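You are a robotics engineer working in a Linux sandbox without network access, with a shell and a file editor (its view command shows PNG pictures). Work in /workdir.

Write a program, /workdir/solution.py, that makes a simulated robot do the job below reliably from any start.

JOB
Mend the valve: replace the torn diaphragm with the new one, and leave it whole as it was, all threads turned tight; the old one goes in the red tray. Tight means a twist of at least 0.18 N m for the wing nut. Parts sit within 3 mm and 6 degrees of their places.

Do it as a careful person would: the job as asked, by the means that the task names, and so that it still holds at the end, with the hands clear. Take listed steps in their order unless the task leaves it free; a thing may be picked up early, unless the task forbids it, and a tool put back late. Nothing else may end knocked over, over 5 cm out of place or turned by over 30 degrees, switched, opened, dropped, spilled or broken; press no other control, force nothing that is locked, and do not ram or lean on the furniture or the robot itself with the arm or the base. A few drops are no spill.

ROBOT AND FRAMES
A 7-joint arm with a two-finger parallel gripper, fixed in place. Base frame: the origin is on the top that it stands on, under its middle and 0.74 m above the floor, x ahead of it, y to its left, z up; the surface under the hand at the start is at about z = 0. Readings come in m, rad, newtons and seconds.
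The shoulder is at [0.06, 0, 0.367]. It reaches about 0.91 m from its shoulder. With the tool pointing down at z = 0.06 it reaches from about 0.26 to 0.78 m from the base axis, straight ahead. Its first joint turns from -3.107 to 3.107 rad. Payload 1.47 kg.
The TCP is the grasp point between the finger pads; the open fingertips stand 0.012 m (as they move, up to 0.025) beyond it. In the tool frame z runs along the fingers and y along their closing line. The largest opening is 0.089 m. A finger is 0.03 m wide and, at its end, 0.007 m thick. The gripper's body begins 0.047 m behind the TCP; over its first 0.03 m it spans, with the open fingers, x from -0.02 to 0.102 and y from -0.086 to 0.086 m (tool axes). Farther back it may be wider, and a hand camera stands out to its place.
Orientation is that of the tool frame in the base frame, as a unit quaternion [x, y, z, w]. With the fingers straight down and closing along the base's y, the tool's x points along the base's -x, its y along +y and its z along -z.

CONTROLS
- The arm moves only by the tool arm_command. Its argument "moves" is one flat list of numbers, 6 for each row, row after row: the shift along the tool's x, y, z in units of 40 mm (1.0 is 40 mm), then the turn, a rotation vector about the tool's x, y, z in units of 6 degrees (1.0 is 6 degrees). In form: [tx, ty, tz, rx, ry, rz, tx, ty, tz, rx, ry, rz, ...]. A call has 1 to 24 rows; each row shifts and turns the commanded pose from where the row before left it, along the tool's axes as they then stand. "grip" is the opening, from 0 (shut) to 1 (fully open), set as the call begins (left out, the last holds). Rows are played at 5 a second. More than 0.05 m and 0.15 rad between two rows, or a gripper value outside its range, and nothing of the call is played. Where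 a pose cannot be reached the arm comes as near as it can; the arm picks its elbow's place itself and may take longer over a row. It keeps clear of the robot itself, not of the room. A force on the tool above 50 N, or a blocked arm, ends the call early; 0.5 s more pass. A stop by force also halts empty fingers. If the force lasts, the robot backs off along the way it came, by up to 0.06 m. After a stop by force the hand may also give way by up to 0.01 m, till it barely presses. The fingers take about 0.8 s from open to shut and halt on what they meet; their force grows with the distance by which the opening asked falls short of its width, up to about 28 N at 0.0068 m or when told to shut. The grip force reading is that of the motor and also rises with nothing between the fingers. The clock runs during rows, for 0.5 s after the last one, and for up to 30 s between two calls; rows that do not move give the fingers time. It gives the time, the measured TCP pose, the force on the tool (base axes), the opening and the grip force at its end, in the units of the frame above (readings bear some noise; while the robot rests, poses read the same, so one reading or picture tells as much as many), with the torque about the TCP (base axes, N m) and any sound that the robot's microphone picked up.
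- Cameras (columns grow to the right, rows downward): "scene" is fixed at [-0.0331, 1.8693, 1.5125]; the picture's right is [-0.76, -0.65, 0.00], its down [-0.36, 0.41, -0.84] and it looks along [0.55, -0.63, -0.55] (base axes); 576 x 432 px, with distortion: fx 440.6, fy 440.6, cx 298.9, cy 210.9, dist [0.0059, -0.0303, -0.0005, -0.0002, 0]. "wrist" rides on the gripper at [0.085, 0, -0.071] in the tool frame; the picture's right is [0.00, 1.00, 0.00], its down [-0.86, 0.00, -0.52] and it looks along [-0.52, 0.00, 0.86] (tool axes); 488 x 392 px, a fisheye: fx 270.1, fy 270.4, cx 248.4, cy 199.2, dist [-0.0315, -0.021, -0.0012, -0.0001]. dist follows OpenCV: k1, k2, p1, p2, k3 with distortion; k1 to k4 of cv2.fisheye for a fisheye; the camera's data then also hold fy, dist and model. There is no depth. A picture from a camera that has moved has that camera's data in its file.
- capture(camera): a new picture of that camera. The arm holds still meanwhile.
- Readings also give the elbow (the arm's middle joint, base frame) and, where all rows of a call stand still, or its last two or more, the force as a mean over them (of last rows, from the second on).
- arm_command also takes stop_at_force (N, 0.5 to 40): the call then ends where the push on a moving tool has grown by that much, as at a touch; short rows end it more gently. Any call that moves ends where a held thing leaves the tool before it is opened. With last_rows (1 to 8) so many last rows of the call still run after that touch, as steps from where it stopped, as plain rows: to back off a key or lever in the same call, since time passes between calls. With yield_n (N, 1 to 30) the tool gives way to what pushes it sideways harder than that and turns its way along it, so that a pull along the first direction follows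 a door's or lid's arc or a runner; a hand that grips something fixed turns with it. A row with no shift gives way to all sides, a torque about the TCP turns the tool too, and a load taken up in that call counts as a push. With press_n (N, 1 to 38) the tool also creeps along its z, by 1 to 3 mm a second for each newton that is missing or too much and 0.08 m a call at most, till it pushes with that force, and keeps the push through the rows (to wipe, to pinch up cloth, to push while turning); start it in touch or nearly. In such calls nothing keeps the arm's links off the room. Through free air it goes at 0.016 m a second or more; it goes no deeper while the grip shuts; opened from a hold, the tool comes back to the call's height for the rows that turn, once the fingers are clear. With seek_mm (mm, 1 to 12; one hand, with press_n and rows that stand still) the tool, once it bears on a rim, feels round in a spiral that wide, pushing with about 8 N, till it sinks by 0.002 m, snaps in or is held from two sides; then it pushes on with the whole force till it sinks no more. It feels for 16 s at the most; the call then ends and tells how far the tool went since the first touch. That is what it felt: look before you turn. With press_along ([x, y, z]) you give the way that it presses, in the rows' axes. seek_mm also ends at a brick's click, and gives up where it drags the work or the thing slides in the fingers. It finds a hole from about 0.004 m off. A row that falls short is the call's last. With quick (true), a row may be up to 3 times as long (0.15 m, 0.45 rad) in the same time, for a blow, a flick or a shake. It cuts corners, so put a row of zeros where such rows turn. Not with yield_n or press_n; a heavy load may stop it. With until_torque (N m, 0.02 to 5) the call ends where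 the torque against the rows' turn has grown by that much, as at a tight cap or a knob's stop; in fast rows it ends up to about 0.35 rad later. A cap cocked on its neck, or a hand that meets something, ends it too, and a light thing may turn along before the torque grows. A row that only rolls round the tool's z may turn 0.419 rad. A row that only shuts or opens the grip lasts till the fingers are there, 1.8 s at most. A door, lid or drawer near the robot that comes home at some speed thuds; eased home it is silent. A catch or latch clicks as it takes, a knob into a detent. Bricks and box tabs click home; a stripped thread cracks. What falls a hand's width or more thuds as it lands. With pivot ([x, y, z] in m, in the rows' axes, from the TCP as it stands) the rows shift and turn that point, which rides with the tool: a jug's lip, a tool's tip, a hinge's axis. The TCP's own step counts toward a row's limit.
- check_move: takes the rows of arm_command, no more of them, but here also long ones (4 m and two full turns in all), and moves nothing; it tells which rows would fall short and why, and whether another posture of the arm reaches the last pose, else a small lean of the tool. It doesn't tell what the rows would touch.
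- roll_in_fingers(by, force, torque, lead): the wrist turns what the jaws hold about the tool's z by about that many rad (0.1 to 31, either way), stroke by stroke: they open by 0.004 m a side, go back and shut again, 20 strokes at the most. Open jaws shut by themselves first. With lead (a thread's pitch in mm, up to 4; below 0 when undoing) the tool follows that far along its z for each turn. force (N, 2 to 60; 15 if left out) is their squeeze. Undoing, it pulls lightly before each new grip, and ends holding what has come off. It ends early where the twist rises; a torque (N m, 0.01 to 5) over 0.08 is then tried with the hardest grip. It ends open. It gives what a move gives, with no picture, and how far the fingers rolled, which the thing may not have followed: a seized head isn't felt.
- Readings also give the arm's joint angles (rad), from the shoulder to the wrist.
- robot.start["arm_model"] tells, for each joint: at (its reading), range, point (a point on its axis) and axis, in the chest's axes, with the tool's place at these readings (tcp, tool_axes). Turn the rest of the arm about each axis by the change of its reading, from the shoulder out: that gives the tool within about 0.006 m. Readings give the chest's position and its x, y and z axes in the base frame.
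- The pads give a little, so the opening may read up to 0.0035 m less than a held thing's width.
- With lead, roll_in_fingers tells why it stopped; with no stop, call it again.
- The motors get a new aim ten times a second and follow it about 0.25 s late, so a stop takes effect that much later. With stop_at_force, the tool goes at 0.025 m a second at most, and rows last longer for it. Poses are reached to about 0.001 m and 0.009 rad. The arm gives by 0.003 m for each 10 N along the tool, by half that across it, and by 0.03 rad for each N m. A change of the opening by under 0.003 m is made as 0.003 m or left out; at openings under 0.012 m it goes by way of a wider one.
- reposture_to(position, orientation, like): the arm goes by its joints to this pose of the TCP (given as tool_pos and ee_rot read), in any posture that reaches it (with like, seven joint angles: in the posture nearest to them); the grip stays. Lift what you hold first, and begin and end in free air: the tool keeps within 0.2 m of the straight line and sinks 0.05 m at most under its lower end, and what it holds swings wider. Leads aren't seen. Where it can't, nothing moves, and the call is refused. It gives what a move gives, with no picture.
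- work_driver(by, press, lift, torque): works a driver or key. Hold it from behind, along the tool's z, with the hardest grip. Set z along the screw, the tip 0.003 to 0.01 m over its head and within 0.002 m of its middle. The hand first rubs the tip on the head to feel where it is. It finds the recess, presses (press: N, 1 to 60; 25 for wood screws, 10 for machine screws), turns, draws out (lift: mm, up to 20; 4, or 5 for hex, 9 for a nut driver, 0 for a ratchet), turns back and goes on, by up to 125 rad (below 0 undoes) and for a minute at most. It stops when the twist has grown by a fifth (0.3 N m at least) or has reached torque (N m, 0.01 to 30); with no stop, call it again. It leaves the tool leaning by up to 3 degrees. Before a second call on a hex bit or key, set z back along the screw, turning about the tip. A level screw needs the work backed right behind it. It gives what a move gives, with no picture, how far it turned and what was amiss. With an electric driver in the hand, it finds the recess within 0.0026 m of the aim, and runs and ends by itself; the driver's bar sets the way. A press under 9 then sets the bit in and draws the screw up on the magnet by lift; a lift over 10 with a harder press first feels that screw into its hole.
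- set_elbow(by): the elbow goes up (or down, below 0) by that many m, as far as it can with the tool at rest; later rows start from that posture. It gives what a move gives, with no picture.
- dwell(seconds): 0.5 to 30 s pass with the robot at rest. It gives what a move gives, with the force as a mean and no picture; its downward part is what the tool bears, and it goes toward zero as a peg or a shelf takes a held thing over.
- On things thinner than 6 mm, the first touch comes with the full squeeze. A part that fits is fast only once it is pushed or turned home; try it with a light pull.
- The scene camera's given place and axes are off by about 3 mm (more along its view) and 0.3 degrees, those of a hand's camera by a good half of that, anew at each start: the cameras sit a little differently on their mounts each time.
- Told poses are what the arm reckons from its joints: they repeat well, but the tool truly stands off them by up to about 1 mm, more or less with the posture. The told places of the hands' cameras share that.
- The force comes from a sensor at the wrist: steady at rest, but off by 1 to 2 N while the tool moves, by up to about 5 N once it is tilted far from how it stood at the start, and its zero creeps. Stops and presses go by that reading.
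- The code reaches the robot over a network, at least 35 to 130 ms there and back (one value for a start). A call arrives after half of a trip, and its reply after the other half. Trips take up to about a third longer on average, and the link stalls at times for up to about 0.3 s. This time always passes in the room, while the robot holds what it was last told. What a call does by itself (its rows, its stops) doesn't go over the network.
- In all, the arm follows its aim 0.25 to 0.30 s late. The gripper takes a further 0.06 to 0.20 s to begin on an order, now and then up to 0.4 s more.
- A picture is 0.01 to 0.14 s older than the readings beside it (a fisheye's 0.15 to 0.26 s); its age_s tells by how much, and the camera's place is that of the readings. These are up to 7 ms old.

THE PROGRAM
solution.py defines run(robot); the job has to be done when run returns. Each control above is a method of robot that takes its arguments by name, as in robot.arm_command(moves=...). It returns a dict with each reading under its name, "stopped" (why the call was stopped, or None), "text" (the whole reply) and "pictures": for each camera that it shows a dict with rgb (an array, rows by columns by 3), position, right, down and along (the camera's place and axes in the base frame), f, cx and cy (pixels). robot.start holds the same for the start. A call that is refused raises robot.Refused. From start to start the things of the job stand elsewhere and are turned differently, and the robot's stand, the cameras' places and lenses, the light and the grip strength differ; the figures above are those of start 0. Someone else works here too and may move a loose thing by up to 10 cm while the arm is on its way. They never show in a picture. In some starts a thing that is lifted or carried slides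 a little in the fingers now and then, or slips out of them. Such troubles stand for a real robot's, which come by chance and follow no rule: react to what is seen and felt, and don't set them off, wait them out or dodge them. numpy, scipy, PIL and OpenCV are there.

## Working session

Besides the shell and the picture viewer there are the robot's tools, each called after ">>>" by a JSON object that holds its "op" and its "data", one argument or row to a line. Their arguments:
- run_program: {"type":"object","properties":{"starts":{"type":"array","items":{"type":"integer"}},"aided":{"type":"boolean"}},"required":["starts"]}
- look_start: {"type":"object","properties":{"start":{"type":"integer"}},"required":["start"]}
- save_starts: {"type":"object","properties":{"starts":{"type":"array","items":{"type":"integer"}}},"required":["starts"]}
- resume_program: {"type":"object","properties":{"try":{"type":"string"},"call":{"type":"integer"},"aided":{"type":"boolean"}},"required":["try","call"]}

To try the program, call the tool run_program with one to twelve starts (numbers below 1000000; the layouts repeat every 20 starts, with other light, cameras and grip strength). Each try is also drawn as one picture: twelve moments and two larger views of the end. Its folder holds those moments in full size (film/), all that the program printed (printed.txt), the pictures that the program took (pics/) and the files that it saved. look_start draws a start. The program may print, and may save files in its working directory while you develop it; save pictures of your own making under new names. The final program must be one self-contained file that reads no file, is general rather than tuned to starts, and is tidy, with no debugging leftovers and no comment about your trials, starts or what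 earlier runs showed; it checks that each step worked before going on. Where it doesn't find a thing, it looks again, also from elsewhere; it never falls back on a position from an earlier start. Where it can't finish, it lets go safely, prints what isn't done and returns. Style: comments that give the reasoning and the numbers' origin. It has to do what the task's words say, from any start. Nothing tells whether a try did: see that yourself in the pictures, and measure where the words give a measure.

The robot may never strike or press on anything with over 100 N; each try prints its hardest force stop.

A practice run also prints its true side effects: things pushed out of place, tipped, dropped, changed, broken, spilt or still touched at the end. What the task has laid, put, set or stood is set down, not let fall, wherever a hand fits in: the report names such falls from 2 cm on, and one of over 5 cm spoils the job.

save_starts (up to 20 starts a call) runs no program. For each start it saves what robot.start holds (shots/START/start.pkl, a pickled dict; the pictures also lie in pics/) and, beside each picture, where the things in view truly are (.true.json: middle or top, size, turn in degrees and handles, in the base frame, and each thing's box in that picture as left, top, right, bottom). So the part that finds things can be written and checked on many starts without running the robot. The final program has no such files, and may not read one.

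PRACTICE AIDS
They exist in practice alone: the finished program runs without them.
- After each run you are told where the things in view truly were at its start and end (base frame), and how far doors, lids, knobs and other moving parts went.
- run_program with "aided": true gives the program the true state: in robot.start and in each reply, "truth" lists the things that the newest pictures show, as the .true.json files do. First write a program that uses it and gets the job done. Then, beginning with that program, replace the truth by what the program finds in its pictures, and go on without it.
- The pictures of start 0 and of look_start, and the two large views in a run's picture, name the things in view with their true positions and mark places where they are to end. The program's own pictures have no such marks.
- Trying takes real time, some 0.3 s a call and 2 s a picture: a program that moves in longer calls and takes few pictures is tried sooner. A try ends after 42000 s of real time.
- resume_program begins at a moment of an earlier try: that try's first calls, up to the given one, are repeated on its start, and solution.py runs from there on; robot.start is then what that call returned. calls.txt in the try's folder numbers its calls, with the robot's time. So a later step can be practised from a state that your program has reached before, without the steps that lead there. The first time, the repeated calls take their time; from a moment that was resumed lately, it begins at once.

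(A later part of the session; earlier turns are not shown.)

```bash
cd /workdir && cat src/b_vision.py
```

```text
# --------------------------------------------------------------------------
# Geometry
# --------------------------------------------------------------------------

def about_z(angle):
    c, s = np.cos(angle), np.sin(angle)
    return np.array([[c, -s, 0.0], [s, c, 0.0], [0.0, 0.0, 1.0]])


def about_x(angle):
    return Rotation.from_rotvec([angle, 0, 0]).as_matrix()


def wrap(angle, period=2 * np.pi):
    return (angle + period / 2) % period - period / 2


def unit(v):
    return v / np.maximum(np.linalg.norm(v, axis=-1, keepdims=True), 1e-12)


def dotted(start, end, spacing):
    """Points along a line, each with the line's direction."""
    count = max(2, int(np.linalg.norm(end - start) / spacing))
    points = start + np.outer((np.arange(count) + 0.5) / count, end - start)
    return np.hstack([points, np.tile(unit(end - start), (count, 1))])


@lru_cache(maxsize=None)
def fixed_edges(section, half, spacing):
    """The edges of a solid that don't depend on where it is seen from."""
    if isinstance(section, tuple):
        low, high = (np.array([[*corner, z] for corner in section]) for z in (-half, half))
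        lines = [*zip(low, high), *zip(low, np.roll(low, 1, 0)), *zip(high, np.roll(high, 1, 0))]
        return np.vstack([dotted(start, end, spacing) for start, end in lines])
    angle = np.linspace(0, 2 * np.pi, max(12, int(2 * np.pi * section / spacing)), endpoint=False)
    c, s, zero = np.cos(angle), np.sin(angle), 0 * angle
    return np.vstack([np.column_stack([section * c, section * s, zero + z, -s, c, zero]) for z in (-half, half)])


@lru_cache(maxsize=None)
def side_faces(section):
    """Outward normals and distances of the sides of an anticlockwise polygon."""
    corners = np.array(section)
    normals = unit((np.roll(corners, -1, 0) - corners)[:, ::-1] * [1, -1])
    return normals, (normals * corners).sum(1)


class Solid:
    """A cylinder or convex prism that runs from -half to half along its own z, placed in some frame (m).
    Its section is a radius, or a tuple of corners."""

    def __init__(self, section, half, middle, axes=np.eye(3)):
        self.section, self.half, self.middle, self.axes = section, half, np.array(middle, float), axes
        self.is_round = not isinstance(section, tuple)

    def moved(self, turn, shift):
        return Solid(self.section, self.half, turn @ self.middle + shift, turn @ self.axes)

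    def outline(self, eye, spacing):
        """Points on the edges that may show from the eye, with their tangents."""
        edges = [fixed_edges(self.section, self.half, round(spacing, 4))]
        if self.is_round:
            eye = (eye - self.middle) @ self.axes
            spread = np.arccos(min(1.0, self.section / max(np.hypot(eye[0], eye[1]), 1e-9)))
            for side in np.arctan2(eye[1], eye[0]) + np.array([-spread, spread]):
                top = np.array([self.section * np.cos(side), self.section * np.sin(side), self.half])
                edges.append(dotted(top * [1, 1, -1], top, spacing))
        edges = np.vstack(edges)
        return edges[:, :3] @ self.axes.T + self.middle, edges[:, 3:] @ self.axes.T

    def entry(self, eye, rays, grow=0.0):
        """At what multiple of each ray from the eye the solid begins; inf where it is missed."""
        eye, rays = (eye - self.middle) @ self.axes, rays @ self.axes
        closing, room = np.outer(rays[:, 2], [1, -1]), self.half + grow - eye[2] * np.array([1, -1])
        if not self.is_round:
            normals, distances = side_faces(self.section)
            closing = np.hstack([closing, rays[:, :2] @ normals.T])
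            room = np.r_[room, distances + grow - normals @ eye[:2]]
        crossing = room / np.where(closing == 0, 1e-12, closing)
        near, far = np.where(closing < 0, crossing, -np.inf).max(1), np.where(closing < 0, np.inf, crossing).min(1)
        if self.is_round:
            a, b = (rays[:, :2] ** 2).sum(1) + 1e-18, rays[:, :2] @ eye[:2]
            square = b * b - a * (eye[:2] @ eye[:2] - (self.section + grow) ** 2)
            root = np.sqrt(np.maximum(square, 0.0))
            near, far = np.where(square > 0, np.maximum(near, (-b - root) / a), np.inf), np.minimum(far, (root - b) / a)
        return np.where((near < far) & (far > 0), near, np.inf)

    def contains(self, points, grow=0.0):
        local = (points - self.middle) @ self.axes
        if self.is_round:
            beyond = np.hypot(local[:, 0], local[:, 1]) - self.section
        else:
            normals, distances = side_faces(self.section)
            beyond = (local[:, :2] @ normals.T - distances).max(1)
        return np.maximum(beyond, np.abs(local[:, 2]) - self.half) < grow


# A solid with these axes runs along y, and its section is given in x and z.
ALONG_Y = np.array([[1.0, 0, 0], [0, 0, -1], [0, 1, 0]])


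def box(x0, x1, y0, y1, z0, z1):
    """A box between the given faces (mm)."""
    x, y, z = np.abs([x1 - x0, y1 - y0, z1 - z0]) * MM / 2
    return Solid(((x, y), (-x, y), (-x, -y), (x, -y)), z, np.array([x0 + x1, y0 + y1, z0 + z1]) * MM / 2)


def post(diameter, z0, z1, x=0.0):
    """An upright cylinder (mm)."""
    return Solid(diameter * MM / 2, (z1 - z0) * MM / 2, np.array([x, 0, (z0 + z1) / 2]) * MM)


def pipe(diameter, y0, y1, z):
    """A cylinder that lies along y (mm)."""
    return Solid(diameter * MM / 2, abs(y1 - y0) * MM / 2, np.array([0, (y0 + y1) / 2, z]) * MM, ALONG_Y)


def plate(corners, thickness):
    """An upright plate with these corners in x and z (mm)."""
    return Solid(tuple((x * MM, z * MM) for x, z in corners), thickness * MM / 2, np.zeros(3), ALONG_Y)


def skin(solids, spacing=2 * MM):
    """Points along all the solids' edges, and along some sides of the round ones."""
    eyes = np.array([[1.0, 1.0, 1.0], [1.0, -1.0, -1.0], [-1.0, 1.0, -1.0]])
    return np.vstack([solid.outline(solid.middle + eye, spacing)[0]
                      for solid in solids for eye in (eyes if solid.is_round else eyes[:1])])


def placed(solids, turn, shift):
    return [solid.moved(turn, shift) for solid in solids]


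def tip_depth(gap):
    """How far the fingertips stand beyond the TCP; found by touching the bench at these openings."""
    return np.interp(gap, np.array([0, 13, 27, 40, 53, 70, 89]) * MM,
                     np.array([24.5, 25, 25, 24.1, 22.4, 18.6, 12.2]) * MM)


def finger_boxes(gap):
    """Faces of both fingers in the tool frame (mm): the 30 x 7 mm ends, and the wider linkage behind them."""
    tip, inner = tip_depth(gap) / MM, gap / MM / 2
    sections = [(15, 7, tip - 17, tip), (15, 13, tip - 42, tip - 17), (20, 45, tip - 90, tip - 42)]
    return [(-half, half, *sorted([side * inner, side * (inner + thickness)]), back, front)
            for half, thickness, back, front in sections for side in (-1, 1)]


def hand_boxes(gap):
    """The fingers, the gripper's body, and the camera with a margin for what is wider farther back. By the
    arm's model the forearm ends 247 mm behind the TCP and 76 mm off the tool's axis, on any side."""
    return np.array([*finger_boxes(gap), (-20, 102, -86, 86, -77, -47), (-45, 110, -88, 88, -230, -77),
                     (-125, 125, -125, 125, -290, -230)]) * MM


@lru_cache(maxsize=64)
def hand_points(gap, spacing=12 * MM):
    """Points that fill the hand."""
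    grids = [np.meshgrid(*(np.linspace(low, high, int((high - low) / spacing) + 2) for low, high in faces.reshape(3, 2)))
             for faces in hand_boxes(gap)]
    return np.vstack([np.stack(grid, -1).reshape(-1, 3) for grid in grids])


# --------------------------------------------------------------------------
# Pictures
# --------------------------------------------------------------------------

def direction_of(normals):
    return np.rint(np.arctan2(normals[:, 1], normals[:, 0]) / np.pi * 8).astype(int) % 8


class View:
    """A wrist picture, with the camera's place corrected by the calibration of its mount."""

    def __init__(self, picture, gap, mount):
        self.picture, self.gap = picture, gap
        told = np.column_stack([picture['right'], picture['down'], picture['along']])
        # The camera's axes are told to four decimals, so they also give the best tool pose.
        self.tool_axes = Rotation.from_matrix(told @ CAMERA_AXES.T).as_matrix()
        self.tool = np.array(picture['position']) - self.tool_axes @ CAMERA_AT
        self.hand = placed([box(*faces) for faces in finger_boxes(gap)], self.tool_axes, self.tool)
        self.remount(mount)
        self.rgb = cv2.GaussianBlur(picture['rgb'].astype(np.float32), (0, 0), 0.7)

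    def remount(self, mount):
        """mount: the camera's shift and rotation vector from its nominal seat, in tool axes."""
        self.eye = self.tool + self.tool_axes @ (CAMERA_AT + mount[:3])
        self.axes = self.tool_axes @ Rotation.from_rotvec(mount[3:6]).as_matrix() @ CAMERA_AXES

    def project(self, points):
        lens = self.picture
        local = (points - self.eye) @ self.axes
        off = np.maximum(np.hypot(local[..., 0], local[..., 1]), 1e-12)
        angle = np.minimum(np.arctan2(off, local[..., 2]), 1.4)
        scale = angle * np.polyval([*lens['dist'][3::-1], 1.0], angle ** 2) / off
        return np.stack([lens['cx'] + lens['f'] * scale * local[..., 0],
                         lens['cy'] + lens['fy'] * scale * local[..., 1]], -1)

    def rays(self, pixels):
        lens = self.picture
        flat = (np.asarray(pixels, float) - [lens['cx'], lens['cy']]) / [lens['f'], lens['fy']]
        bent = np.maximum(np.linalg.norm(flat, axis=-1, keepdims=True), 1e-12)
        angle = bent
        for _ in range(6):
            angle = bent / np.polyval([*lens['dist'][3::-1], 1.0], np.minimum(angle, 1.4) ** 2)
        return np.concatenate([flat / bent * np.sin(angle), np.cos(angle)], -1) @ self.axes.T

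    def on_level(self, pixels, z):
        rays = self.rays(pixels)
        return self.eye + rays * (z - self.eye[2]) / np.minimum(rays[..., 2:], -1e-6)

    def shows(self, points, fingers=2 * MM):
        """Which points lie in the picture, clear of its dark corners, the hand's body and the fingers."""
        pixels = self.project(points)
        height, width = self.rgb.shape[:2]
        clear = (pixels > 6).all(1) & (pixels[:, 0] < width - 6) & (pixels[:, 1] < height - 50)
        clear &= np.linalg.norm(pixels - [width / 2, height / 2], axis=1) < 0.51 * width
        for solid in self.hand:
            clear &= solid.entry(self.eye, points - self.eye, fingers) > 1
        return clear

    def sample(self, pixels, image=None):
        image = self.rgb if image is None else image
        flat = np.asarray(pixels, np.float32).reshape(-1, 2)
        # cv2.remap wants a map of fewer than 32767 rows and columns.
        padded = np.zeros((-(-max(len(flat), 1) // 1024) * 1024, 2), np.float32)
        padded[:len(flat)] = flat
        values = cv2.remap(image, padded.reshape(-1, 1024, 2), None, cv2.INTER_LINEAR,
                           borderMode=cv2.BORDER_REPLICATE)
        return values.reshape(len(padded), -1)[:len(flat)].reshape(*np.shape(pixels)[:-1], -1)

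    def edges(self, solids, others=(), spacing=1.5 * MM, fingers=2 * MM):
        """The solids' visible edge points, and the edges' normals in the picture."""
        parts = [solid.outline(self.eye, spacing) for solid in solids]
        points, tangents = np.vstack([p[0] for p in parts]), np.vstack([p[1] for p in parts])
        seen = self.shows(points, fingers)
        for solid in [*solids, *others]:
            seen &= solid.entry(self.eye, points - self.eye, -0.05 * MM) > 1
        along = unit(self.project(points + 0.1 * MM * tangents) - self.project(points))
        return points[seen], along[seen, ::-1] * [1, -1]

    def snap_to_edges(self, points, normals, reach):
        """Where the picture's edge crosses each normal, within reach (px), and how sure that is."""
        steps = np.arange(-reach - 1.0, reach + 1.01, 0.5)
        start = self.project(points)
        line = start[:, None] + steps[None, :, None] * normals[:, None]
        side = normals[:, None, ::-1] * [1, -1]
        colour = sum(self.sample(line + k * side) for k in (-1, 0, 1)) / 3
        # The root of the grey level evens out edges in light and in shade.
        colour = np.sqrt(colour + 8)
        slope = np.linalg.norm(colour[:, 2:] - colour[:, :-2], axis=2)
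        before, middle, after = slope[:, :-2], slope[:, 1:-1], slope[:, 2:]
        steps = steps[2:-2]
        merit = np.where((middle >= before) & (middle > after), middle, 0.0)
        merit = np.sqrt(merit) * np.exp(-0.5 * (steps / (0.7 * reach)) ** 2)
        best = (np.arange(len(points)), merit.argmax(1))
        curve = np.minimum(before[best] - 2 * middle[best] + after[best], -1e-6)
        shift = steps[best[1]] + 0.5 * np.clip(0.5 * (before[best] - after[best]) / curve, -0.5, 0.5)
        sure = np.where(merit[best] > 0, np.clip((middle[best] - 0.15) / 0.6, 0, 1), 0.0)
        return start + shift[:, None] * normals, sure

    def edge_maps(self, known):
        """For eight directions of the normal, how surely such an edge passes near each pixel,
        leaving out the edges that the known solids account for."""
        colour = np.sqrt(self.rgb + 8)
        dx, dy = (cv2.Sobel(colour, cv2.CV_32F, *order) / 8 for order in ((1, 0), (0, 1)))
        slopes = [np.linalg.norm(dx * np.cos(a) + dy * np.sin(a), axis=2) for a in np.arange(8) * np.pi / 8]
        maps = [np.clip((slopes[k] - slopes[k - 4] - 0.1) / 0.45, 0, 1).astype(np.float32) for k in range(8)]
        if known:
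            points, normals = self.edges(known, spacing=MM)
            for pixel, kind in zip(np.rint(self.project(points)).astype(int).tolist(), direction_of(normals)):
                for k in (kind - 1, kind, kind - 7):
                    cv2.circle(maps[k], pixel, 2, 0.0, -1)
        return np.array([cv2.GaussianBlur(m, (0, 0), 0.8) for m in maps])

    @cached_property
    def tints(self):
        """Log red, green and blue against the bench's wood, which takes out the light's strength and cast."""
        logs = np.log(self.rgb + 6)
        red, green, blue = np.moveaxis(logs, 2, 0)
        woody = (abs(red - green - 0.3) < 0.17) & (abs(green - blue - 0.33) < 0.22)
        woody[:, :100] = woody[:, -100:] = woody[-130:] = False
        return logs - (np.median(logs[woody], axis=0) if woody.sum() > 500 else np.log([150, 115, 85])).astype(np.float32)

    def painted(self, paint):
        """Mask of the pixels that have one of the PAINTS."""
        return PAINTS[paint](*np.moveaxis(self.tints, 2, 0)).astype(np.float32)

    def plan(self, paint, points):
        """Which of the points show, in that paint."""
        return (self.sample(self.project(points), self.painted(paint))[:, 0] > 0.5) & self.shows(points)


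# Limits lie halfway between each colour's tint and that of the nearest other colour in the scene.
PAINTS = {
    'wood': lambda r, g, b: (abs(r - g) < 0.08) & (abs(b - g) < 0.10) & (g < 0.24) & (g > -0.9),
    'red': lambda r, g, b: r - g > 0.4,
    'yellow': lambda r, g, b: (g - b > 0.18) & (g - r > -0.1) & (g - r < 0.3) & (g > -0.6),
    'green': lambda r, g, b: (g - r > 0.55) & (g - b > -0.25),
    'blue': lambda r, g, b: (b - r > 0.62) & (b - g > 0.38),
}


def confirmed(views, solids, others=(), fingers=2 * MM):
    """For each visible edge point in each view, how surely the picture has an edge within about a pixel."""
    marks = [np.zeros(0)]
    for view in views:
        points, normals = view.edges(solids, others, fingers=fingers)
        if len(points):
            found, sure = view.snap_to_edges(points, normals, 2.0)
            marks.append(sure * np.exp(-0.5 * ((found - view.project(points)) ** 2).sum(1)))
    return np.concatenate(marks)


def agreement(views, solids, others=(), fingers=2 * MM):
    """The share of the solids' visible edges that the pictures confirm; a few points alone prove little."""
    marks = confirmed(views, solids, others, fingers)
    return float(marks.sum() / max(len(marks), 30))


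# Twists (shift, rotation vector) that a fitted model may make.
SHIFTS = np.eye(6)[:2]
SHIFTS_AND_YAW = np.eye(6)[[0, 1, 5]]
ANY_TWIST = np.eye(6)


def fit_edges(views, solids, position, axes, others=(), freedom=SHIFTS_AND_YAW, reaches=(5, 3, 2, 2), mount=None):
    """Move a model until its edges lie on those in the pictures; returns its position and axes.

    Each round looks for the edges within one of the reaches (px). If a mount is given, the
    camera's seat is fitted as well, in place."""
    size = np.linalg.norm(skin(solids, 6 * MM), axis=1).max()
    twists = freedom * np.repeat([MM, MM / size], 3)
    seats = np.diag([MM] * 3 + [3 * MM] * 3) if mount is not None else np.zeros((0, 6))
    for reach in reaches:
        misses, slopes, weights = [], [], []
        for view in views:
            points, normals = view.edges(placed(solids, axes, position), others, max(MM, size / 40))
            if not len(points):
                continue
            found, sure = view.snap_to_edges(points, normals, reach)
            pixels = view.project(points)
            moved = [view.project(points + t[:3] + np.cross(t[3:], points - position)) for t in twists]
            for seat in seats:
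                view.remount(mount + seat)
                moved.append(view.project(points))
            misses.append(((found - pixels) * normals).sum(1))
            slopes.append(np.column_stack([((m - pixels) * normals).sum(1) for m in moved]))
            weights.append(sure)
        if not misses:
            break
        miss, slope, sure = np.concatenate(misses), np.vstack(slopes), np.concatenate(weights)
        step, tether = np.zeros(slope.shape[1]), np.zeros(slope.shape[1])
        if mount is not None:
            tether[len(twists):] = mount / np.diag(seats)
        # Edges that belong to something else are weighted down; the seat is tied to its nominal place.
        stiffness = np.r_[np.full(len(twists), 0.3), np.full(len(seats), 4.0)]
        for _ in range(5):
            weight = sure / (1 + ((miss - slope @ step) / (0.3 * reach)) ** 2)
            step = np.linalg.solve(slope.T @ (slope * weight[:, None]) + np.diag(stiffness),
                                   slope.T @ (weight * miss) - stiffness * tether)
        twist = step[:len(twists)] @ twists
        position, axes = position + twist[:3], Rotation.from_rotvec(twist[3:]).as_matrix() @ axes
        if mount is not None:
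            mount += step[len(twists):] @ seats
            for view in views:
                view.remount(mount)
    return position, axes


TILE = 48 * MM


def tiles_round(middle, radius):
    """Middles of the square tiles that cover a level disc."""
    steps = np.arange(-round(radius / TILE), round(radius / TILE) + 1) * TILE
    return [middle + [x, y, 0] for x in steps for y in steps if np.hypot(x, y) < radius + TILE / 2]


def likely_poses(views, solids, guesses, known, count):
    """Slide a model over the tile round each guessed pose, in steps of 2 mm; returns the poses that meet
    the most edges. Within a tile the model looks alike, so its outline is worked out only once."""
    spacing = np.linalg.norm(skin(solids, 6 * MM), axis=1).max() / 10
    steps = np.linspace(-TILE / 2, TILE / 2, 25)
    shifts = np.stack(np.meshgrid(steps, steps, [0.0]), -1).reshape(-1, 3)
    probes = np.eye(3)[:2] * TILE / 3
    edge_maps, poses = [view.edge_maps(known) for view in views], []
    for position, axes in guesses:
        shape, support, total = placed(solids, axes, position), np.zeros(len(shifts)), 10 * len(views)
        for view, maps in zip(views, edge_maps):
            points, normals = view.edges(shape, spacing=spacing, fingers=-5 * MM)
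            slopes = np.array([view.project(points + p) - view.project(points - p) for p in probes]) / (2 * TILE / 3)
            u, v = np.moveaxis(np.rint(view.project(points) + np.tensordot(shifts[:, :2], slopes, 1)).astype(int), 2, 0)
            support += maps[direction_of(normals), v.clip(0, maps.shape[1] - 1), u.clip(0, maps.shape[2] - 1)].sum(1)
            total += len(points)
        poses.append((support.max() / total, position + shifts[support.argmax()], axes))
    # One busy spot must not take all the places.
    chosen = []
    for _, position, axes in sorted(poses, key=lambda pose: -pose[0]):
        if len(chosen) < count and sum(np.linalg.norm(position - other) < 15 * MM for other, _ in chosen) < 6:
            chosen.append((position, axes))
    return chosen
```

```bash
cd /workdir && cat src/d_parts.py src/e_scene.py
```

```text
# --------------------------------------------------------------------------
# The valve and its parts (mm; sizes fitted to pictures of them from many sides)
# --------------------------------------------------------------------------

STUD_X = 43.0
PITCH = 0.8 * MM
TRAY_FLOOR = 4 * MM

# x runs from stud to stud; the thin port and the coil's terminals point to -y.
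VALVE_BODY = [
    box(-75, 75, -55, 55, 0, 13.6), post(43, 13.6, 45), box(-53.5, 53.5, -10.5, 10.5, 13.6, 23),
    pipe(14.7, -15, -50.2, 28), pipe(26, 15, 49.2, 29),
    *(post(11, 23, 69, x) for x in (-STUD_X, STUD_X)), *(post(4.6, 69, 85, x) for x in (-STUD_X, STUD_X))]


class Pinch:
    """A way to hold a part (mm): its width there, the line on which the pads then bear, the direction
    in which the fingers close (None: any way across its z), and the gap that they read, if less."""

    def __init__(self, width, start, end, across=None, gap=None):
        self.width, self.gap, self.across = width * MM, (gap or width) * MM, across
        self.is_soft = gap is not None
        count = int(np.linalg.norm(np.subtract(end, start))) + 1
        self.line = np.linspace(start, end, count) * MM

    def matches(self, gap):
        """Whether the fingers read as they should in this hold; how far rubber gives depends on the grip's strength."""
        if self.is_soft:
            return self.gap / 2 < gap < self.width
        return abs(gap - self.gap) < 1.6 * MM


def across_z(width, z0, z1, across=None, gap=None):
    return Pinch(width, (0, 0, z0), (0, 0, z1), across, gap)


class Part:
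    """A loose part, and what is known of it. Its z is 0 at its foot; bores count as solids, for their rims.

    pinches: the first is the usual one, with the fingertips at tips above the foot.
    seat: the height of its foot on the valve. It begins to engage at entry above that, and
        stops short of it by proud until it is screwed or pressed home.
    period: the turn about z after which it looks the same, 0 for a round part.
    rests: the tilts and spins in which it can lie, besides standing (degrees); the first is on its side.
    reversible: it is the same either way up.
    where: 'valve' (in its seat), 'hand', 'loose' (seen lying or standing) or 'lost'."""

    def __init__(self, name, solids, pinches, tips, seat, entry, rests, proud=0.0, period=0, reversible=False,
                 paint=None, x=0.0, yaw=0):
        self.name, self.solids, self.pinches, self.paint = name, solids, pinches, paint
        self.tips, self.entry, self.proud = tips * MM, entry * MM, proud * MM
        self.period, self.reversible, self.is_nut = period * DEG, reversible, x != 0
        self.seat, self.seat_yaw = np.array([x, 0, seat]) * MM, yaw * DEG
        self.rests = [np.eye(3)] + [about_x(tilt * DEG) @ about_z(spin * DEG) for tilt, spin in rests]
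        self.side_tilt = rests[0][0] * DEG
        self.skin = skin(solids)
        self.radius, self.height = np.hypot(*self.skin[:, :2].T).max(), self.skin[:, 2].max() + self.skin[:, 2].min()
        self.core = 0.6 * self.skin + 0.2 * self.height * UP
        self.where, self.position, self.axes = 'valve', None, np.eye(3)
        self.spot = self.hold = None
        self.rise = 0.0           # of a nut along its stud
        self.put = None           # where the hand last let it go: 'bench', 'tray' or 'valve'
        self.fastened = False
        self.slides = 0           # how often it was seen to have slid in the fingers
        self.failed_grips = []    # its place and the tool's axes at each
        self.missed_at = []       # places where a close look did not show it

    @property
    def shape(self):
        return placed(self.solids, self.axes, self.position)

    @property
    def middle(self):
        return self.position + self.axes[:, 2] * self.height / 2

    @property
    def upright(self):
        return self.axes[2, 2] > np.cos(4 * DEG)

    def resting(self, point, axes):
        """The pose in which it lies with these axes on a level through the point, its middle over the point."""
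        drop = 0.0 if axes[2, 2] > 0.9999 else (self.skin @ axes[2]).min()
        return point - at_height(axes[:, 2] * self.height / 2, drop), axes

    def attitudes(self, rests, step=12 * DEG):
        """Each of the rests at each turn about the vertical that makes a difference."""
        return [about_z(yaw) @ rest for rest in rests
                for yaw in np.arange(0, max(self.period if abs(rest[2, 2]) > 0.99 else 2 * np.pi, step) - 0.01, step)]

    def lay(self, position, axes):
        """Note that it lies loose in this pose; of the two poses of a reversible part, take the upright one."""
        if self.reversible and axes[2, 2] < 0:
            position, axes = position + axes[:, 2] * self.height, axes @ about_x(np.pi)
        self.where, self.position, self.axes = 'loose', position, axes


def make_parts():
    """The parts in the order in which they come off; then the spare."""
    x, y = np.eye(3)[:2]
    pins = [box(20.7, 26.7, side * 3.2, side * 4.8, 13, 17.5) for side in (-1, 1)]
    coil = [post(33.6, 1, 29), post(15.5, 1, 29), box(14, 20.7, -7.5, 7.5, 8.5, 21.5), *pins]
    wing = plate([(5.2, 2.3), (11.8, 5.4), (13.8, 12.4), (13.1, 15), (8.7, 16), (5, 9.1)], 2.5)
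    nut = dict(solids=[post(11.5, 0, 8.5), post(4.8, 0, 8.5), wing, wing.moved(about_z(np.pi), np.zeros(3))],
               pinches=[across_z(12, 1, 8, y), across_z(28, 10, 14, x)],
               tips=2, seat=75, entry=10, proud=4.6, rests=[(90, 0), (121, 0), (180, 0)], period=180)
    bracket = [box(-55, 55, -17, 17, 0, 5.6), post(15.6, 0, 5.6), post(5.5, 0, 5.6, -STUD_X), post(5.5, 0, 5.6, STUD_X)]
    # The rubber stem gives so far that the fingers read 8 mm.
    diaphragm = dict(pinches=[across_z(15, 6, 17, gap=8)], tips=8, seat=45, entry=5, rests=[(110, 0), (180, 0)])
    return [
        Part('cap', [post(23.7, 0, 11.5), post(15.5, 0, 8)], [across_z(24, 1, 11)],
             tips=1.5, seat=106, entry=7, proud=1.2, rests=[(90, 0), (180, 0)], paint='yellow'),
        Part('coil', coil, [across_z(33.8, 2, 28, y), across_z(33.8, 2, 28)], tips=18, seat=75, entry=38,
             rests=[(90, spin) for spin in range(-40, 91, 26)], period=360, reversible=True, paint='green', yaw=-90),
        Part('first wing nut', **nut, x=STUD_X),
        Part('second wing nut', **nut, x=-STUD_X),
        Part('bracket', bracket, [Pinch(33.8, (-15, 0, 3), (15, 0, 3), y)],
             tips=0.8, seat=69, entry=44, rests=[(25, 0)], period=180, reversible=True),
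        Part('bonnet', [post(41.4, 0, 23.8), post(35, 0, 15), post(14.6, 23.8, 67.2)],
             [across_z(14.8, 26, 66), across_z(42, 2, 22)], tips=42, seat=45, entry=40, rests=[(107, 0), (90, 0)]),
        Part('plunger', [post(7.6, 0.5, 29.5)], [across_z(8, 1, 29)],
             tips=15, seat=55, entry=8, rests=[(90, 0)], reversible=True),
        Part('torn diaphragm', [post(24.8, 0, 3.6), post(14.6, 3.6, 12), post(14.6, 12, 18), post(8.3, 10, 18)],
             **diaphragm),
        Part('new diaphragm', [post(25, 0, 2.2), post(14.6, 2.2, 17.2), post(8.5, 10, 17.2)], **diaphragm,
             paint='blue')]


# --------------------------------------------------------------------------
# What is where
# --------------------------------------------------------------------------

# Shares of confirmed edges. A model that is truly there has 0.55 to 0.9; on bare wood it has about 0.15.
# A wide search needs more, as the best of many wrong places reaches 0.5, and of all attitudes 0.55.
# A small part on its side, half hidden by the fingers, may have as little as 0.3.
VALVE_SEEN, PART_GLIMPSED, PART_SEEN, PART_FOUND, PART_PERCHED = 0.42, 0.28, 0.42, 0.53, 0.57

# The bench within the arm's reach, in cells of 4 mm.
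CELL = 4 * MM
BENCH = np.stack(np.meshgrid(np.arange(0.04, 0.86, CELL), np.arange(-0.52, 0.48, CELL), [0.0], indexing='ij'), -1)[:, :, 0]
CELLS = BENCH.reshape(-1, 3)

# Whatever isn't bare wood is taken to be as high as the trays' rims, except for
# the leaflet, which stands at the bench's right edge, beyond the red tray.
RIM, LEAFLET_TOP = 26 * MM, 0.28
# Edges are rounded, so faces lie up to this far outside the solids that are fitted to the edges.
ROUNDING = 1.4 * MM


def on_map(grid, points):
    """A bench map's values under these points."""
    index = np.clip(np.rint((points[..., :2] - BENCH[0, 0, :2]) / CELL).astype(int), 0, np.subtract(grid.shape, 1))
    return grid[index[..., 0], index[..., 1]]


def clearance(mask):
    """Distance of each cell from the nearest one outside the mask, with specks of noise closed."""
    mask = cv2.morphologyEx(mask.astype(np.uint8), cv2.MORPH_CLOSE, np.ones((2, 2), np.uint8))
    return cv2.distanceTransform(np.pad(mask, 1), cv2.DIST_L2, 5)[1:-1, 1:-1] * CELL


def spread_out(cost, apart, count=8):
    """The cheapest cells, that far apart."""
    cells = []
    while len(cells) < count and cost.min() < np.inf:
        cells.append(CELLS[np.argmin(cost)])
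        cost = np.where(level_distance(CELLS, cells[-1]) < apart, np.inf, cost)
    return cells


def bench_map(views, paint, z=0.0):
    """The cells that show that paint at that height in any of the views."""
    return np.any([view.plan(paint, CELLS + z * UP) for view in views], axis=0).reshape(BENCH.shape[:2])


def blobs(view, paint, z):
    """Middles of the patches of one paint, largest first, taken to lie at that height."""
    _, _, stats, middles = cv2.connectedComponentsWithStats(view.painted(paint).astype(np.uint8))
    order = [k for k in 1 + np.argsort(-stats[1:, cv2.CC_STAT_AREA]) if stats[k, cv2.CC_STAT_AREA] >= 12]
    points = view.on_level(middles[order], z)
    return points[view.shows(points) & (reach_of(points) < 0.8)] if order else points


def paint_share(views, part, position, axes, others):
    """How much of a part has its paint, in the view that shows most of it."""
    inner = position + part.core @ axes.T
    shares = [0.0]
    for view in views:
        seen = view.shows(inner, 0.0)
        for solid in others:
            seen &= solid.entry(view.eye, inner - view.eye) > 1
        if seen.sum() > 10:
            shares.append(view.sample(view.project(inner[seen]), view.painted(part.paint)).mean())
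    return max(shares)


class Scene:
    """The valve, its parts and the free bench, as last seen."""

    def __init__(self):
        self.parts = {part.name: part for part in make_parts()}
        self.parts['new diaphragm'].where = 'lost'
        self.position, self.axes = None, np.eye(3)
        self.bare = self.red = np.zeros(BENCH.shape[:2], bool)

    def having(self, *places):
        return [part for part in self.parts.values() if part.where in places]

    def solids(self, *places, without=None):
        return [solid for part in self.having(*places) if part is not without for solid in part.shape]

    def all_but(self, part):
        """Every known solid except that part's."""
        body = placed(VALVE_BODY, self.axes, self.position) if self.position is not None else []
        return body + self.solids('valve', 'loose', 'hand', without=part)

    def heights(self, part):
        """A bench map of the top of every known solid except that part's, seen from far above."""
        eye, tops = at_height(CELLS.mean(0), 1000.0), np.zeros(len(CELLS))
        for solid in self.all_but(part):
            near = np.linalg.norm((CELLS - solid.middle)[:, :2], axis=1) < 0.1
            tops[near] = np.maximum(tops[near], (1 - solid.entry(eye, CELLS[near] - eye, ROUNDING)) * eye[2])
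        return tops.reshape(BENCH.shape[:2])

    def skyline(self, part):
        """A bench map of what the hand and that part must keep above, 8 mm wider than the things are."""
        tops = np.maximum(self.heights(part), np.where(self.bare, 0.0, RIM))
        tops[BENCH[..., 1] < (self.red_tray[1] if self.red.any() else -0.2) - 0.15] = LEAFLET_TOP
        return cv2.dilate(tops, np.ones((5, 5), np.uint8))

    def obstacles(self, part):
        """Points on the edges and tops of every known solid except that part's."""
        tops = CELLS + (self.heights(part).reshape(-1, 1) - ROUNDING) * UP
        return np.vstack([skin(self.all_but(part)), tops[tops[:, 2] > 0]])

    def unknown(self, points):
        """Which points are low enough to meet a tray."""
        return (points[:, 2] < RIM) & ~on_map(self.bare, points) & (level_distance(points, self.position) > 90 * MM)

    @property
    def red_tray(self):
        return CELLS[np.argmax(clearance(self.red))]

    # ---- the valve

    def set_valve(self, position, axes):
        self.position, self.axes = position, axes
        for part in self.having('valve'):
            part.position, part.axes = self.seat_of(part)

    def seat_of(self, part):
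        return self.position + self.axes @ part.seat + part.rise * UP, self.axes @ about_z(part.seat_yaw)

    def turn_on_seat(self, nut, yaw):
        nut.seat_yaw = yaw - yaw_of(self.axes)
        nut.position, nut.axes = self.seat_of(nut)

    @property
    def valve_model(self):
        """The body with the large parts that are on it, in the valve's frame."""
        large = [part for part in self.having('valve') if part.radius > 20 * MM or part.name == 'cap']
        return VALVE_BODY + [s for part in large for s in placed(part.solids[:1], about_z(part.seat_yaw), part.seat)]

    def choose_valve(self, view, model, starts, others):
        """Fit the model from each of these poses, and keep the best fit if it is good enough."""
        poses = [fit_edges([view], model, *pose, others, reaches=(6, 3, 2, 2)) for pose in starts]
        merits = [agreement([view], placed(model, axes, position), others) for position, axes in poses]
        if max(merits, default=0) < VALVE_SEEN:
            return False
        self.set_valve(*poses[np.argmax(merits)])
        return True

    def search_valve(self, view, middles):
        """Look for the valve in the tile round each of these places, at any turn."""
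        model = self.valve_model
        guesses = [(at_height(middle, 0), about_z(yaw * DEG)) for middle in middles for yaw in range(0, 360, 6)]
        return self.choose_valve(view, model, likely_poses([view], model, guesses, [], 12), self.solids('hand'))

    def track_valve(self, view):
        """Follow the valve's body from its last place, as work on it may shift it; False if it isn't there."""
        turned = [(self.position, about_z(turn * DEG) @ self.axes) for turn in range(-9, 10, 3)]
        starts = [(self.position, self.axes)] + likely_poses([view], VALVE_BODY, turned, [], 2)
        return self.choose_valve(view, VALVE_BODY, starts, self.solids('valve', 'loose', 'hand'))

    def calibrate(self, views, mount):
        """Fit the camera's seat together with the valve, which all the views must agree on."""
        nuts = [s for part in self.having('valve') if part.is_nut for s in part.shape]
        self.set_valve(*fit_edges(views, self.valve_model, self.position, self.axes, nuts,
                                  reaches=(8, 6, 4, 3, 2, 2), mount=mount))
        model = placed(self.valve_model, self.axes, self.position)
        return min(agreement([view], model, nuts) for view in views) > VALVE_SEEN

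    def read_turn(self, views, part):
        """The axes of a standing nut or coil, from its wings or terminals. These are
        too thin for a fit that starts beside them, so every turn is tried."""
        others = self.all_but(part)
        position, _ = fit_edges(views, part.solids[:2], part.position, part.axes, others, SHIFTS, (3, 2, 2))
        others += placed(part.solids[:2], part.axes, position)
        yaws = np.arange(0, part.period, 1.5 * DEG)
        merit = np.array([(confirmed(views, placed(part.solids[2:], about_z(yaw), position), others) - 0.3).sum()
                          for yaw in yaws])
        return about_z(yaws[np.argmax(2 * merit + np.roll(merit, 1) + np.roll(merit, -1))])

    def in_seat(self, part, position, axes):
        """Whether that pose is the part's seat, as far as pictures can tell: one view errs by up to 1.7 mm."""
        seat, seat_axes = self.seat_of(part)
        askew = wrap(yaw_of(axes) - yaw_of(seat_axes), part.period) if part.period else 0.0
        return np.linalg.norm(position - seat) < 2.5 * MM and axes[2, 2] > np.cos(5 * DEG) and abs(askew) < 3 * DEG

    def shows_seated(self, view, part):
        seat, axes = self.seat_of(part)
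        evidence, position, _ = self.rate([view], part, seat, axes, SHIFTS)
        return evidence > 0 and self.in_seat(part, position, axes)

    # ---- loose parts

    def possible(self, part, position, axes, others):
        """Whether a part can be in that pose. Over its seat it rightly encloses other solids."""
        if sum(np.linalg.norm(position - place) < 8 * MM for place in part.missed_at) > 1:
            return False
        core = position + part.core @ axes.T
        sunk = np.any([core[:, 2] < 0] + [solid.contains(core) for solid in others], axis=0)
        return sunk.mean() < 0.08 or level_distance(position, self.seat_of(part)[0]) < 3 * MM

    def rate(self, views, part, position, axes, freedom=None):
        """Fit a part that lies about there. Returns the evidence for it (0 if it isn't there) and its pose.
        Evidence is summed, so that of two poses the one that explains more edges wins."""
        others = self.all_but(part)
        if freedom is None:
            freedom = SHIFTS if abs(axes[2, 2]) > 0.99 and part.period != np.pi else SHIFTS_AND_YAW
        position, axes = fit_edges(views, part.solids, position, axes, others, freedom, (3, 2, 2, 2))
        marks = confirmed(views, placed(part.solids, axes, position), others)
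        if not self.possible(part, position, axes, others):
            return 0.0, position, axes
        if part.paint and paint_share(views, part, position, axes, others) < 0.2:
            return 0.0, position, axes
        return max(0.0, marks.sum() - PART_SEEN * max(len(marks), 30)), position, axes

    def track_part(self, view, part):
        """Follow a loose part from its last pose, by up to half a tile; False if it isn't there."""
        last = part.position, part.axes
        poses = [last] + likely_poses([view], part.solids, [last], self.all_but(part), 1)
        evidence, *pose = max((self.rate([view], part, *pose) for pose in poses), key=lambda rated: rated[0])
        if evidence:
            part.position, part.axes = pose
        return evidence > 0

    def levels_at(self, heights, point):
        """The levels on which a part may lie in the tile round a point."""
        tile = np.abs(BENCH - at_height(point, 0)).max(2) < TILE / 2
        levels, counts = np.unique(np.round(heights[tile] / MM), return_counts=True)
        in_tray = (tile & ~self.bare & (heights == 0)).sum() > 40
        return {0.0, TRAY_FLOOR * in_tray, *(levels[counts >= 12] * MM)}

    def candidates(self, views, part, guesses, count):
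        others = self.all_but(part)
        return [pose for pose in likely_poses(views, part.solids, guesses, others, 400)
                if self.possible(part, *pose, others)][:count]

    def resting_poses(self, views, part, middles, rests):
        """Likely poses of a part that lies on a level or rides on its seat."""
        heights, attitudes = self.heights(part), part.attitudes(rests or part.rests)
        guesses = [part.resting(at_height(middle, level), axes)
                   for middle in middles for level in self.levels_at(heights, middle) for axes in attitudes]
        poses = self.candidates(views, part, guesses, 120)
        seat, seat_axes = self.seat_of(part)
        if rests is None and any(level_distance(middle, seat) < 2 * TILE for middle in middles):
            turns = part.attitudes(part.rests[:1], 20 * DEG if part.is_nut else np.pi)
            poses += [(seat + rise * UP, seat_axes @ turn) for turn in turns
                      for rise in np.arange(0, part.entry + 3 * MM, 3 * MM)]
        return poses

    def perched_poses(self, views, part, middles):
        """Likely poses of a part that leans on or hangs from something. A fit finds its way from 30 degrees and 10 mm."""
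        tops, step = np.maximum(self.heights(part), np.where(self.bare, 0.0, RIM)), 30 * DEG
        attitudes = [about_z(yaw) @ about_x(tilt) @ about_z(spin)
                     for tilt in np.arange(step / 2, np.pi / (1 + part.reversible), step)
                     for yaw in np.arange(0, 2 * np.pi, step / np.sin(tilt))
                     for spin in np.arange(0, np.pi if part.period == np.pi else step, 1.5 * step)]
        guesses = [part.resting(at_height(middle, level), axes) for middle in middles for axes in attitudes
                   for level in np.arange(0, tops[level_distance(BENCH, middle) < TILE / 2 + part.radius].max(initial=0), 10 * MM)]
        return [fit_edges(views, part.solids, *pose, self.all_but(part), ANY_TWIST, (8, 8, 6, 6, 4, 3))
                for pose in self.candidates(views, part, guesses, 60)]

    def search_part(self, views, part, middles, rests=None):
        """Look for a part in the tile round each of these places; in any attitude, unless its rests are given."""
        def best(poses, freedom):
            return max((self.rate(views, part, *pose, freedom) for pose in poses),
                       key=lambda rated: rated[0], default=(0.0, *self.seat_of(part)))

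        evidence, position, axes = best(self.resting_poses(views, part, middles, rests), ANY_TWIST[[0, 1, 2, 5]])
        perched = [] if rests else self.perched_poses(views, part, middles)
        leaning = best([(position, axes), *perched] if evidence else perched, ANY_TWIST)
        # That it leans has to show clearly, as more freedom always fits a little better.
        differs = leaning[2][:, 2] @ axes[:, 2] < np.cos(5 * DEG) or np.linalg.norm(leaning[1] - position) > 6 * MM
        if leaning[0] > 1.3 * evidence and differs:
            _, position, axes = leaning
            needed = PART_PERCHED
        else:
            # The heights of the bench and of the trays' floors are known better than they can be seen.
            foot = part.resting(np.zeros(3), axes)[0][2]
            level = 0.0 if on_map(self.bare, position) else TRAY_FLOOR
            if abs(position[2] - foot - level) < (2 * MM if level else 5 * MM):
                position = at_height(position, level + foot)
            _, position, axes = self.rate(views, part, position, axes)
            needed = PART_FOUND if evidence else np.inf
        if agreement(views, placed(part.solids, axes, position), self.all_but(part)) < needed:
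            return False
        last_yaw = yaw_of(part.axes)
        part.lay(position, axes)
        if part.upright and part.name == 'coil':
            part.axes = self.read_turn(views, part)
        elif part.period == np.pi and abs(wrap(yaw_of(part.axes) - last_yaw)) > np.pi / 2:
            part.axes = part.axes @ about_z(np.pi)
        return True

    # ---- places to put things

    def free_spots(self, part):
        """Places on bare wood for a part, best first: near the valve, with room all round for the fingers."""
        from_valve = level_distance(CELLS, self.position)
        room = np.minimum(clearance(self.bare).ravel(), from_valve - 100 * MM)
        for other in self.parts.values():
            place = other.middle if other.where == 'loose' else other.spot
            if other is not part and place is not None:
                margin = 70 * MM if other.name == 'new diaphragm' and not other.put else other.radius
                room = np.minimum(room, level_distance(CELLS, place) - margin)
        # Between 0.3 and 0.58 m from the shoulder the tool points down at any roll.
        off_course = abs(reach_of(CELLS) - 0.44)
        cost = from_valve + 14 * np.maximum(min(part.radius + 48 * MM, 88 * MM) - room, 0) + 0.3 * off_course
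        if part.spot is not None:
            cost -= 0.1 * (level_distance(CELLS, part.spot) < CELL / 2)
        return spread_out(np.where((room > part.radius + 12 * MM) & (off_course < 0.14), cost, np.inf), 40 * MM)

    def tray_spots(self, view):
        """Places in the red tray, best first: well inside its rim, and towards the valve."""
        red = bench_map([view], 'red', 12 * MM)
        room = clearance(red).ravel()
        if room.max() < 36 * MM:
            return []
        self.red = red
        inside = room > min(42 * MM, room.max() - 3 * MM)
        return [spot + TRAY_FLOOR * UP
                for spot in spread_out(np.where(inside, level_distance(CELLS, self.position), np.inf), 12 * MM)]

    def in_red_tray(self, part):
        outline = cv2.convexHull(CELLS[(clearance(self.red) > 8 * MM).ravel() & (
            level_distance(CELLS, self.red_tray) < 0.1), :2].astype(np.float32))
        return cv2.pointPolygonTest(outline, part.middle[:2].tolist(), False) > 0 and part.middle[2] < 20 * MM
```

```bash
cd /workdir && cat src/f_grips.py
```

```text
# --------------------------------------------------------------------------
# Planning how to take a part and how to put it down
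# --------------------------------------------------------------------------

TIP = 25 * MM
# With the fingertips on the bench, the rest of the hand clears it at leans from -38 to 68 degrees.
LEANS = np.array([-35, -28, -20, -10, 0, 10, 20, 30, 40, 50, 58, 65]) * DEG
HEADINGS = np.arange(0, 360, 15) * DEG
# Costs only rank the ways. Having to take a part a second time outweighs any awkward hold or pose.
SECOND_GO = 15


class Hold:
    """A part's pose in the tool frame, and the opening with which the fingers come and go.
    The usual hold is the one with which the part is fitted: upright, centred, at its set height."""

    def __init__(self, pinch, offset, turn, opening, usual=False):
        self.pinch, self.offset, self.turn, self.opening, self.usual = pinch, offset, turn, opening, usual

    def tool_pose(self, position, axes):
        tool_axes = axes @ self.turn.T
        return position - tool_axes @ self.offset, tool_axes

    def part_pose(self, tool, tool_axes):
        return tool + tool_axes @ self.offset, tool_axes @ self.turn


def usual_hold(part, yaw, spare=22 * MM):
    """The wings of a nut are wider than its hub, and the open fingers must clear them."""
    pinch = part.pinches[0]
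    return Hold(pinch, (part.tips + TIP) * UP, pointing_down(yaw).T @ part.axes,
                pinch.width + spare + 2 * MM * part.is_nut, usual=True)


def room_ahead(points, width, opening, shifts=np.zeros(1)):
    """How far the hand can go along its z before it meets one of the points (tool frame), for each shift
    along its x. The fingers count from their opening down to the width, with 1.5 mm to spare."""
    room, across = np.full(len(shifts), np.inf), abs(points[:, 1])
    for (*_, inner, _, _, shut_front), (x0, x1, _, outer, _, front) in zip(hand_boxes(width), hand_boxes(opening)):
        beside = points[(across > inner + 0.8 * MM) & (across < outer + 1.5 * MM)]
        x, z = beside[:, 0] - shifts[:, None], beside[:, 2] - max(front, shut_front)
        room = np.minimum(room, np.where((x > x0 - 1.5 * MM) & (x < x1 + 1.5 * MM), z, np.inf).min(1, initial=np.inf))
    return room - 0.7 * MM


def hand_depth(pinch, opening, up):
    """How far the hand reaches below the TCP, open or shut, with that direction of the tool frame upwards."""
    return -min((hand_points(gap, 1.0) @ up).min() for gap in (pinch.gap, opening))


def righting_lean(part, turn):
    """The lean at which a part that is held with this turn stands upright."""
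    middle = LEANS.mean()
    return middle + wrap(np.arctan2(turn[0, 2], -turn[2, 2]) - middle, np.pi if part.reversible else 2 * np.pi)


def toppling_cost(part, tilt):
    """A part that is let go with a tilt falls on its foot, up to the tilt that brings its middle over the foot's
    rim. If the hand can't turn it that far, it is best laid on its side, to be stood up from there in a second go;
    one that lies so already gains only a better place by that."""
    tipping = np.arctan2(np.abs(part.skin[part.skin[:, 2] < MM, 1]).max(), part.height / 2)
    tilt = abs(wrap(tilt))
    if tilt < 0.8 * tipping:
        return 6 * tilt
    return 30 * abs(tilt - part.side_tilt) + SECOND_GO * (1 if part.axes[2, 2] < np.cos(part.side_tilt + 10 * DEG) else 2)


def release_lean(part, turn):
    """The best lean at which to let go of a part that is held with this turn, and its cost."""
    wanted = righting_lean(part, turn)
    leans = np.clip(wrap(wanted + np.array([0, -1, 1]) * part.side_tilt), LEANS[0], LEANS[-1])
    return min((toppling_cost(part, wanted - lean), lean) for lean in leans)[::-1]


def arm_cost(scene, position, axes, opening):
    """How awkward a tool pose is. With the wrist within 0.255 m of the shoulder the arm gets in its own way."""
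    roll = abs(roll_of(position, axes))
    if roll > 165 * DEG or reach_of(position - 0.25 * axes[:, 2]) < 0.255:
        return np.inf
    points = position + hand_points(opening) @ axes.T
    if points[:, 2].min() < 0.0:
        return np.inf
    return 0.4 * roll + 1.5 * np.arccos(min(1.0, -axes[2, 2])) + min(4.0, 0.05 * scene.unknown(points).sum())


def closing_lines(part, pinch):
    """Tool axes at no lean whose closing line suits the pinch and is within 30 degrees of level."""
    along = part.axes[:, 2]
    if pinch.across is not None:
        lines = [part.axes @ pinch.across]
    elif abs(along[2]) > np.cos(15 * DEG):
        lines = [unit(np.cross(about_z(yaw)[:, 0], along)) for yaw in HEADINGS[:12]]
    else:
        level = unit(np.cross(UP, along))
        lines = [Rotation.from_rotvec(along * spin * DEG).apply(level) for spin in (0, -20, 20)]
    return [np.column_stack([x, y, np.cross(x, y)])
            for line in lines if abs(line[2]) < 0.5 for y in (line, -line) for x in [unit(np.cross(UP, y))]]


def place_pads(part, pinch, axes, obstacles, opening):
    """With these tool axes, the hold in which the pads bear best and the part can best be stood up; and its cost."""
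    turn = axes.T @ part.axes
    line, own = pinch.line @ turn.T, part.skin @ turn.T
    side = line[:, 1].mean()
    shifts = np.arange(line[:, 0].min() - 12 * MM, line[:, 0].max() + 12.1 * MM, 1.5 * MM)
    x, z = np.meshgrid(shifts, np.arange(line[:, 2].min(), line[:, 2].max() + 15 * MM, 0.5 * MM) - TIP, indexing='ij')
    points = np.vstack([own, (obstacles - part.position) @ axes]) - [0, side, 0]

    def standoff(up):
        """How far the hand stays above the part's lowest point, for that upward direction in the tool frame."""
        return x * up[0] + side * up[1] + z * up[2] - hand_depth(pinch, opening, up) - (own @ up).min()

    # Each millimetre of the line counts in full once it is 3.5 mm inside the pad's edges.
    depth = z[..., None] + TIP - line[:, 2]
    inside = np.minimum(15 * MM - abs(line[:, 0] - x[..., None]), np.minimum(depth, TIP - depth))
    bearing_length = np.clip((inside - 0.5 * MM) / (3 * MM), 0, 1).sum(-1)
    release, toppling = release_lean(part, turn)
    # Where the fingers reach the bench before the part does, it falls the rest of the way.
    fall = np.maximum(MM - standoff(pointing_down(0, release)[2]), 0)
    cost = 0.5 * np.maximum(9 - bearing_length, 0) + 0.6 * fall / MM + 0.03 * abs(x - line[:, 0].mean()) / MM + toppling
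    free = (z <= room_ahead(points, pinch.width, opening, shifts)[:, None]) & (standoff(axes[2]) > 0.7 * MM)
    cost = np.where(free & (bearing_length > 2.4), cost, np.inf)
    best = np.unravel_index(np.argmin(cost), cost.shape)
    return cost[best], Hold(pinch, -np.array([x[best], side, z[best]]), turn, opening)


def ways_to_take(scene, part):
    """Holds for a loose part that touch nothing else, best first: the usual ones, then all others."""
    obstacles = scene.obstacles(part)

    def ranked(options):
        costs = []
        for cost, hold in options:
            position, axes = hold.tool_pose(part.position, part.axes)
            failures = sum(np.linalg.norm(place - part.position) < 10 * MM and angle_between(tried, axes) < 25 * DEG
                           for place, tried in part.failed_grips)
            if cost < np.inf and not (hold.usual and failures > 1):
                costs.append((cost + 5 * failures + arm_cost(scene, position, axes, hold.opening), hold))
        return [hold for cost, hold in sorted(costs, key=lambda option: option[0]) if cost < np.inf]

    def usual_options():
        for axes in closing_lines(part, part.pinches[0]):
            for extra, spare in ((0, 22 * MM), (2, 10 * MM)):
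                hold = usual_hold(part, yaw_of(axes), spare)
                position, axes = hold.tool_pose(part.position, part.axes)
                # The coil and the bracket go on the valve one way round, which the last joint must allow.
                roll = abs(roll_of(*hold.tool_pose(*scene.seat_of(part)))) if part.period and not part.is_nut else 0.0
                if room_ahead((obstacles - position) @ axes, hold.pinch.width, hold.opening)[0] >= 0:
                    yield extra + roll + 9 * (roll > 160 * DEG), hold

    def other_options():
        for rank, pinch in enumerate(part.pinches):
            for axes in (leaned(level, lean) for level in closing_lines(part, pinch) for lean in LEANS):
                for extra, spare in ((0, 20 * MM), (2, 9 * MM)):
                    cost, hold = place_pads(part, pinch, axes, obstacles, pinch.width + spare)
                    yield cost + extra + rank + 4 * abs(axes[2, 1]), hold

    if part.upright:
        yield from ranked(usual_options())
    yield from ranked(other_options())


def ways_to_shift(scene, part):
    """For a part that can't be taken where it lies: tool poses with the shut fingertips behind it or on top of it,
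    each with a shift that takes it away from what is near, and whether that is a push; best first."""
    obstacles, own = scene.obstacles(part), part.position + part.skin @ part.axes.T
    floor, top = own[:, 2].min(), own[:, 2].max()
    trays = CELLS[scene.unknown(CELLS) & ~scene.unknown(at_height(part.middle, 0)[None])]
    walls = cKDTree(np.vstack([obstacles[obstacles[:, 2] > floor + 3 * MM], trays, [SHOULDER_X, 0, 0]])[:, :2])
    # 45 mm is room enough for a finger and its linkage.
    paths = [np.outer(np.linspace(0, 45 * MM, 7), about_z(heading)[:, 0]) for heading in HEADINGS]
    paths.sort(key=lambda path: -sum(walls.query((own + shift)[:, :2])[0].min() for shift in path))
    options = []
    # Leaning fingers bear with one edge of their ends.
    for lean, x in ((0, 0), (0, -10), (0, 10), (-20, 15), (-35, 15), (25, -15), (45, -15), (60, -15)):
        for axes in (pointing_down(bearing(part.middle) + heading, lean * DEG) for heading in HEADINGS):
            edge = axes @ [x * MM, 0, TIP]
            fingers = hand_points(0.0) @ axes.T - edge
            near = (obstacles[level_distance(obstacles, part.middle) < (0.2 if lean == 0 else 0.4)] + edge) @ axes
            for rank, path in enumerate(paths[:9]):
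                ahead = unit(path[-1])
                back = (fingers[fingers[:, 2] < top - floor] @ ahead).max() - ((own - part.middle) @ ahead).min()
                behind = at_height(part.middle - (back + 3 * MM) * ahead, floor + 2.5 * MM)
                # Friction on its top moves a flat part well, but only rolls or rocks the others.
                for cost, tip, pushes in ((3, behind, True), (0 if part.upright else 8, at_height(part.middle, top), False)):
                    if all(room_ahead(near - (tip + shift) @ axes, 0.0, 0.0)[0] > 0 for shift in path):
                        cost += rank + 0.1 * abs(x) + 2 * pushes * abs(ahead @ axes[:, 0])
                        options.append((cost + arm_cost(scene, tip - edge, axes, 0.0), tip - edge, axes, path[-1], pushes))
    return [way for cost, *way in sorted(options, key=lambda option: option[0]) if cost < np.inf]


def can_stand_up(scene, part, position, axes):
    """Whether one more go would stand the part up, if it lay in that pose."""
    now, part.position, part.axes = (part.position, part.axes), position, axes
    hold = next(ways_to_take(scene, part), None)
    part.position, part.axes = now
    return hold is not None and release_lean(part, hold.turn)[1] < SECOND_GO


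def ways_to_put(scene, part, spots):
    """Tool poses that set the held part on one of the spots, as upright as may be; best first."""
    hold, obstacles, options = part.hold, scene.obstacles(part), []
    wanted, release = righting_lean(part, hold.turn), release_lean(part, hold.turn)[0]
    leans = [release] + [lean for lean in LEANS if 4 * DEG < abs(lean - release) < 25 * DEG]
    for rank, spot in enumerate(spots):
        for axes in (pointing_down(bearing(spot) + heading, lean) for heading in HEADINGS for lean in leans):
            lean = np.arcsin(axes[2, 0])
            position = hold.tool_pose(*part.resting(spot, axes @ hold.turn))[0]
            position[2] = max(position[2], spot[2] + 0.2 * MM + hand_depth(hold.pinch, hold.opening, axes[2]))
            cost = 0.5 * rank + 2 * toppling_cost(part, wanted - lean) + arm_cost(scene, position, axes, hold.opening)
            options.append((cost, spot, position, axes))
    for cost, spot, position, axes in sorted(options, key=lambda option: option[0]):
        # The opening is widened here, so that the part can be taken again from a slightly different place.
        if cost < np.inf and room_ahead((obstacles - position) @ axes, 0.0, hold.opening + 8 * MM)[0] > 3 * MM:
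            if cost < 2 * SECOND_GO or can_stand_up(scene, part, *part.resting(spot, axes @ hold.turn)):
                yield spot, position, axes
```

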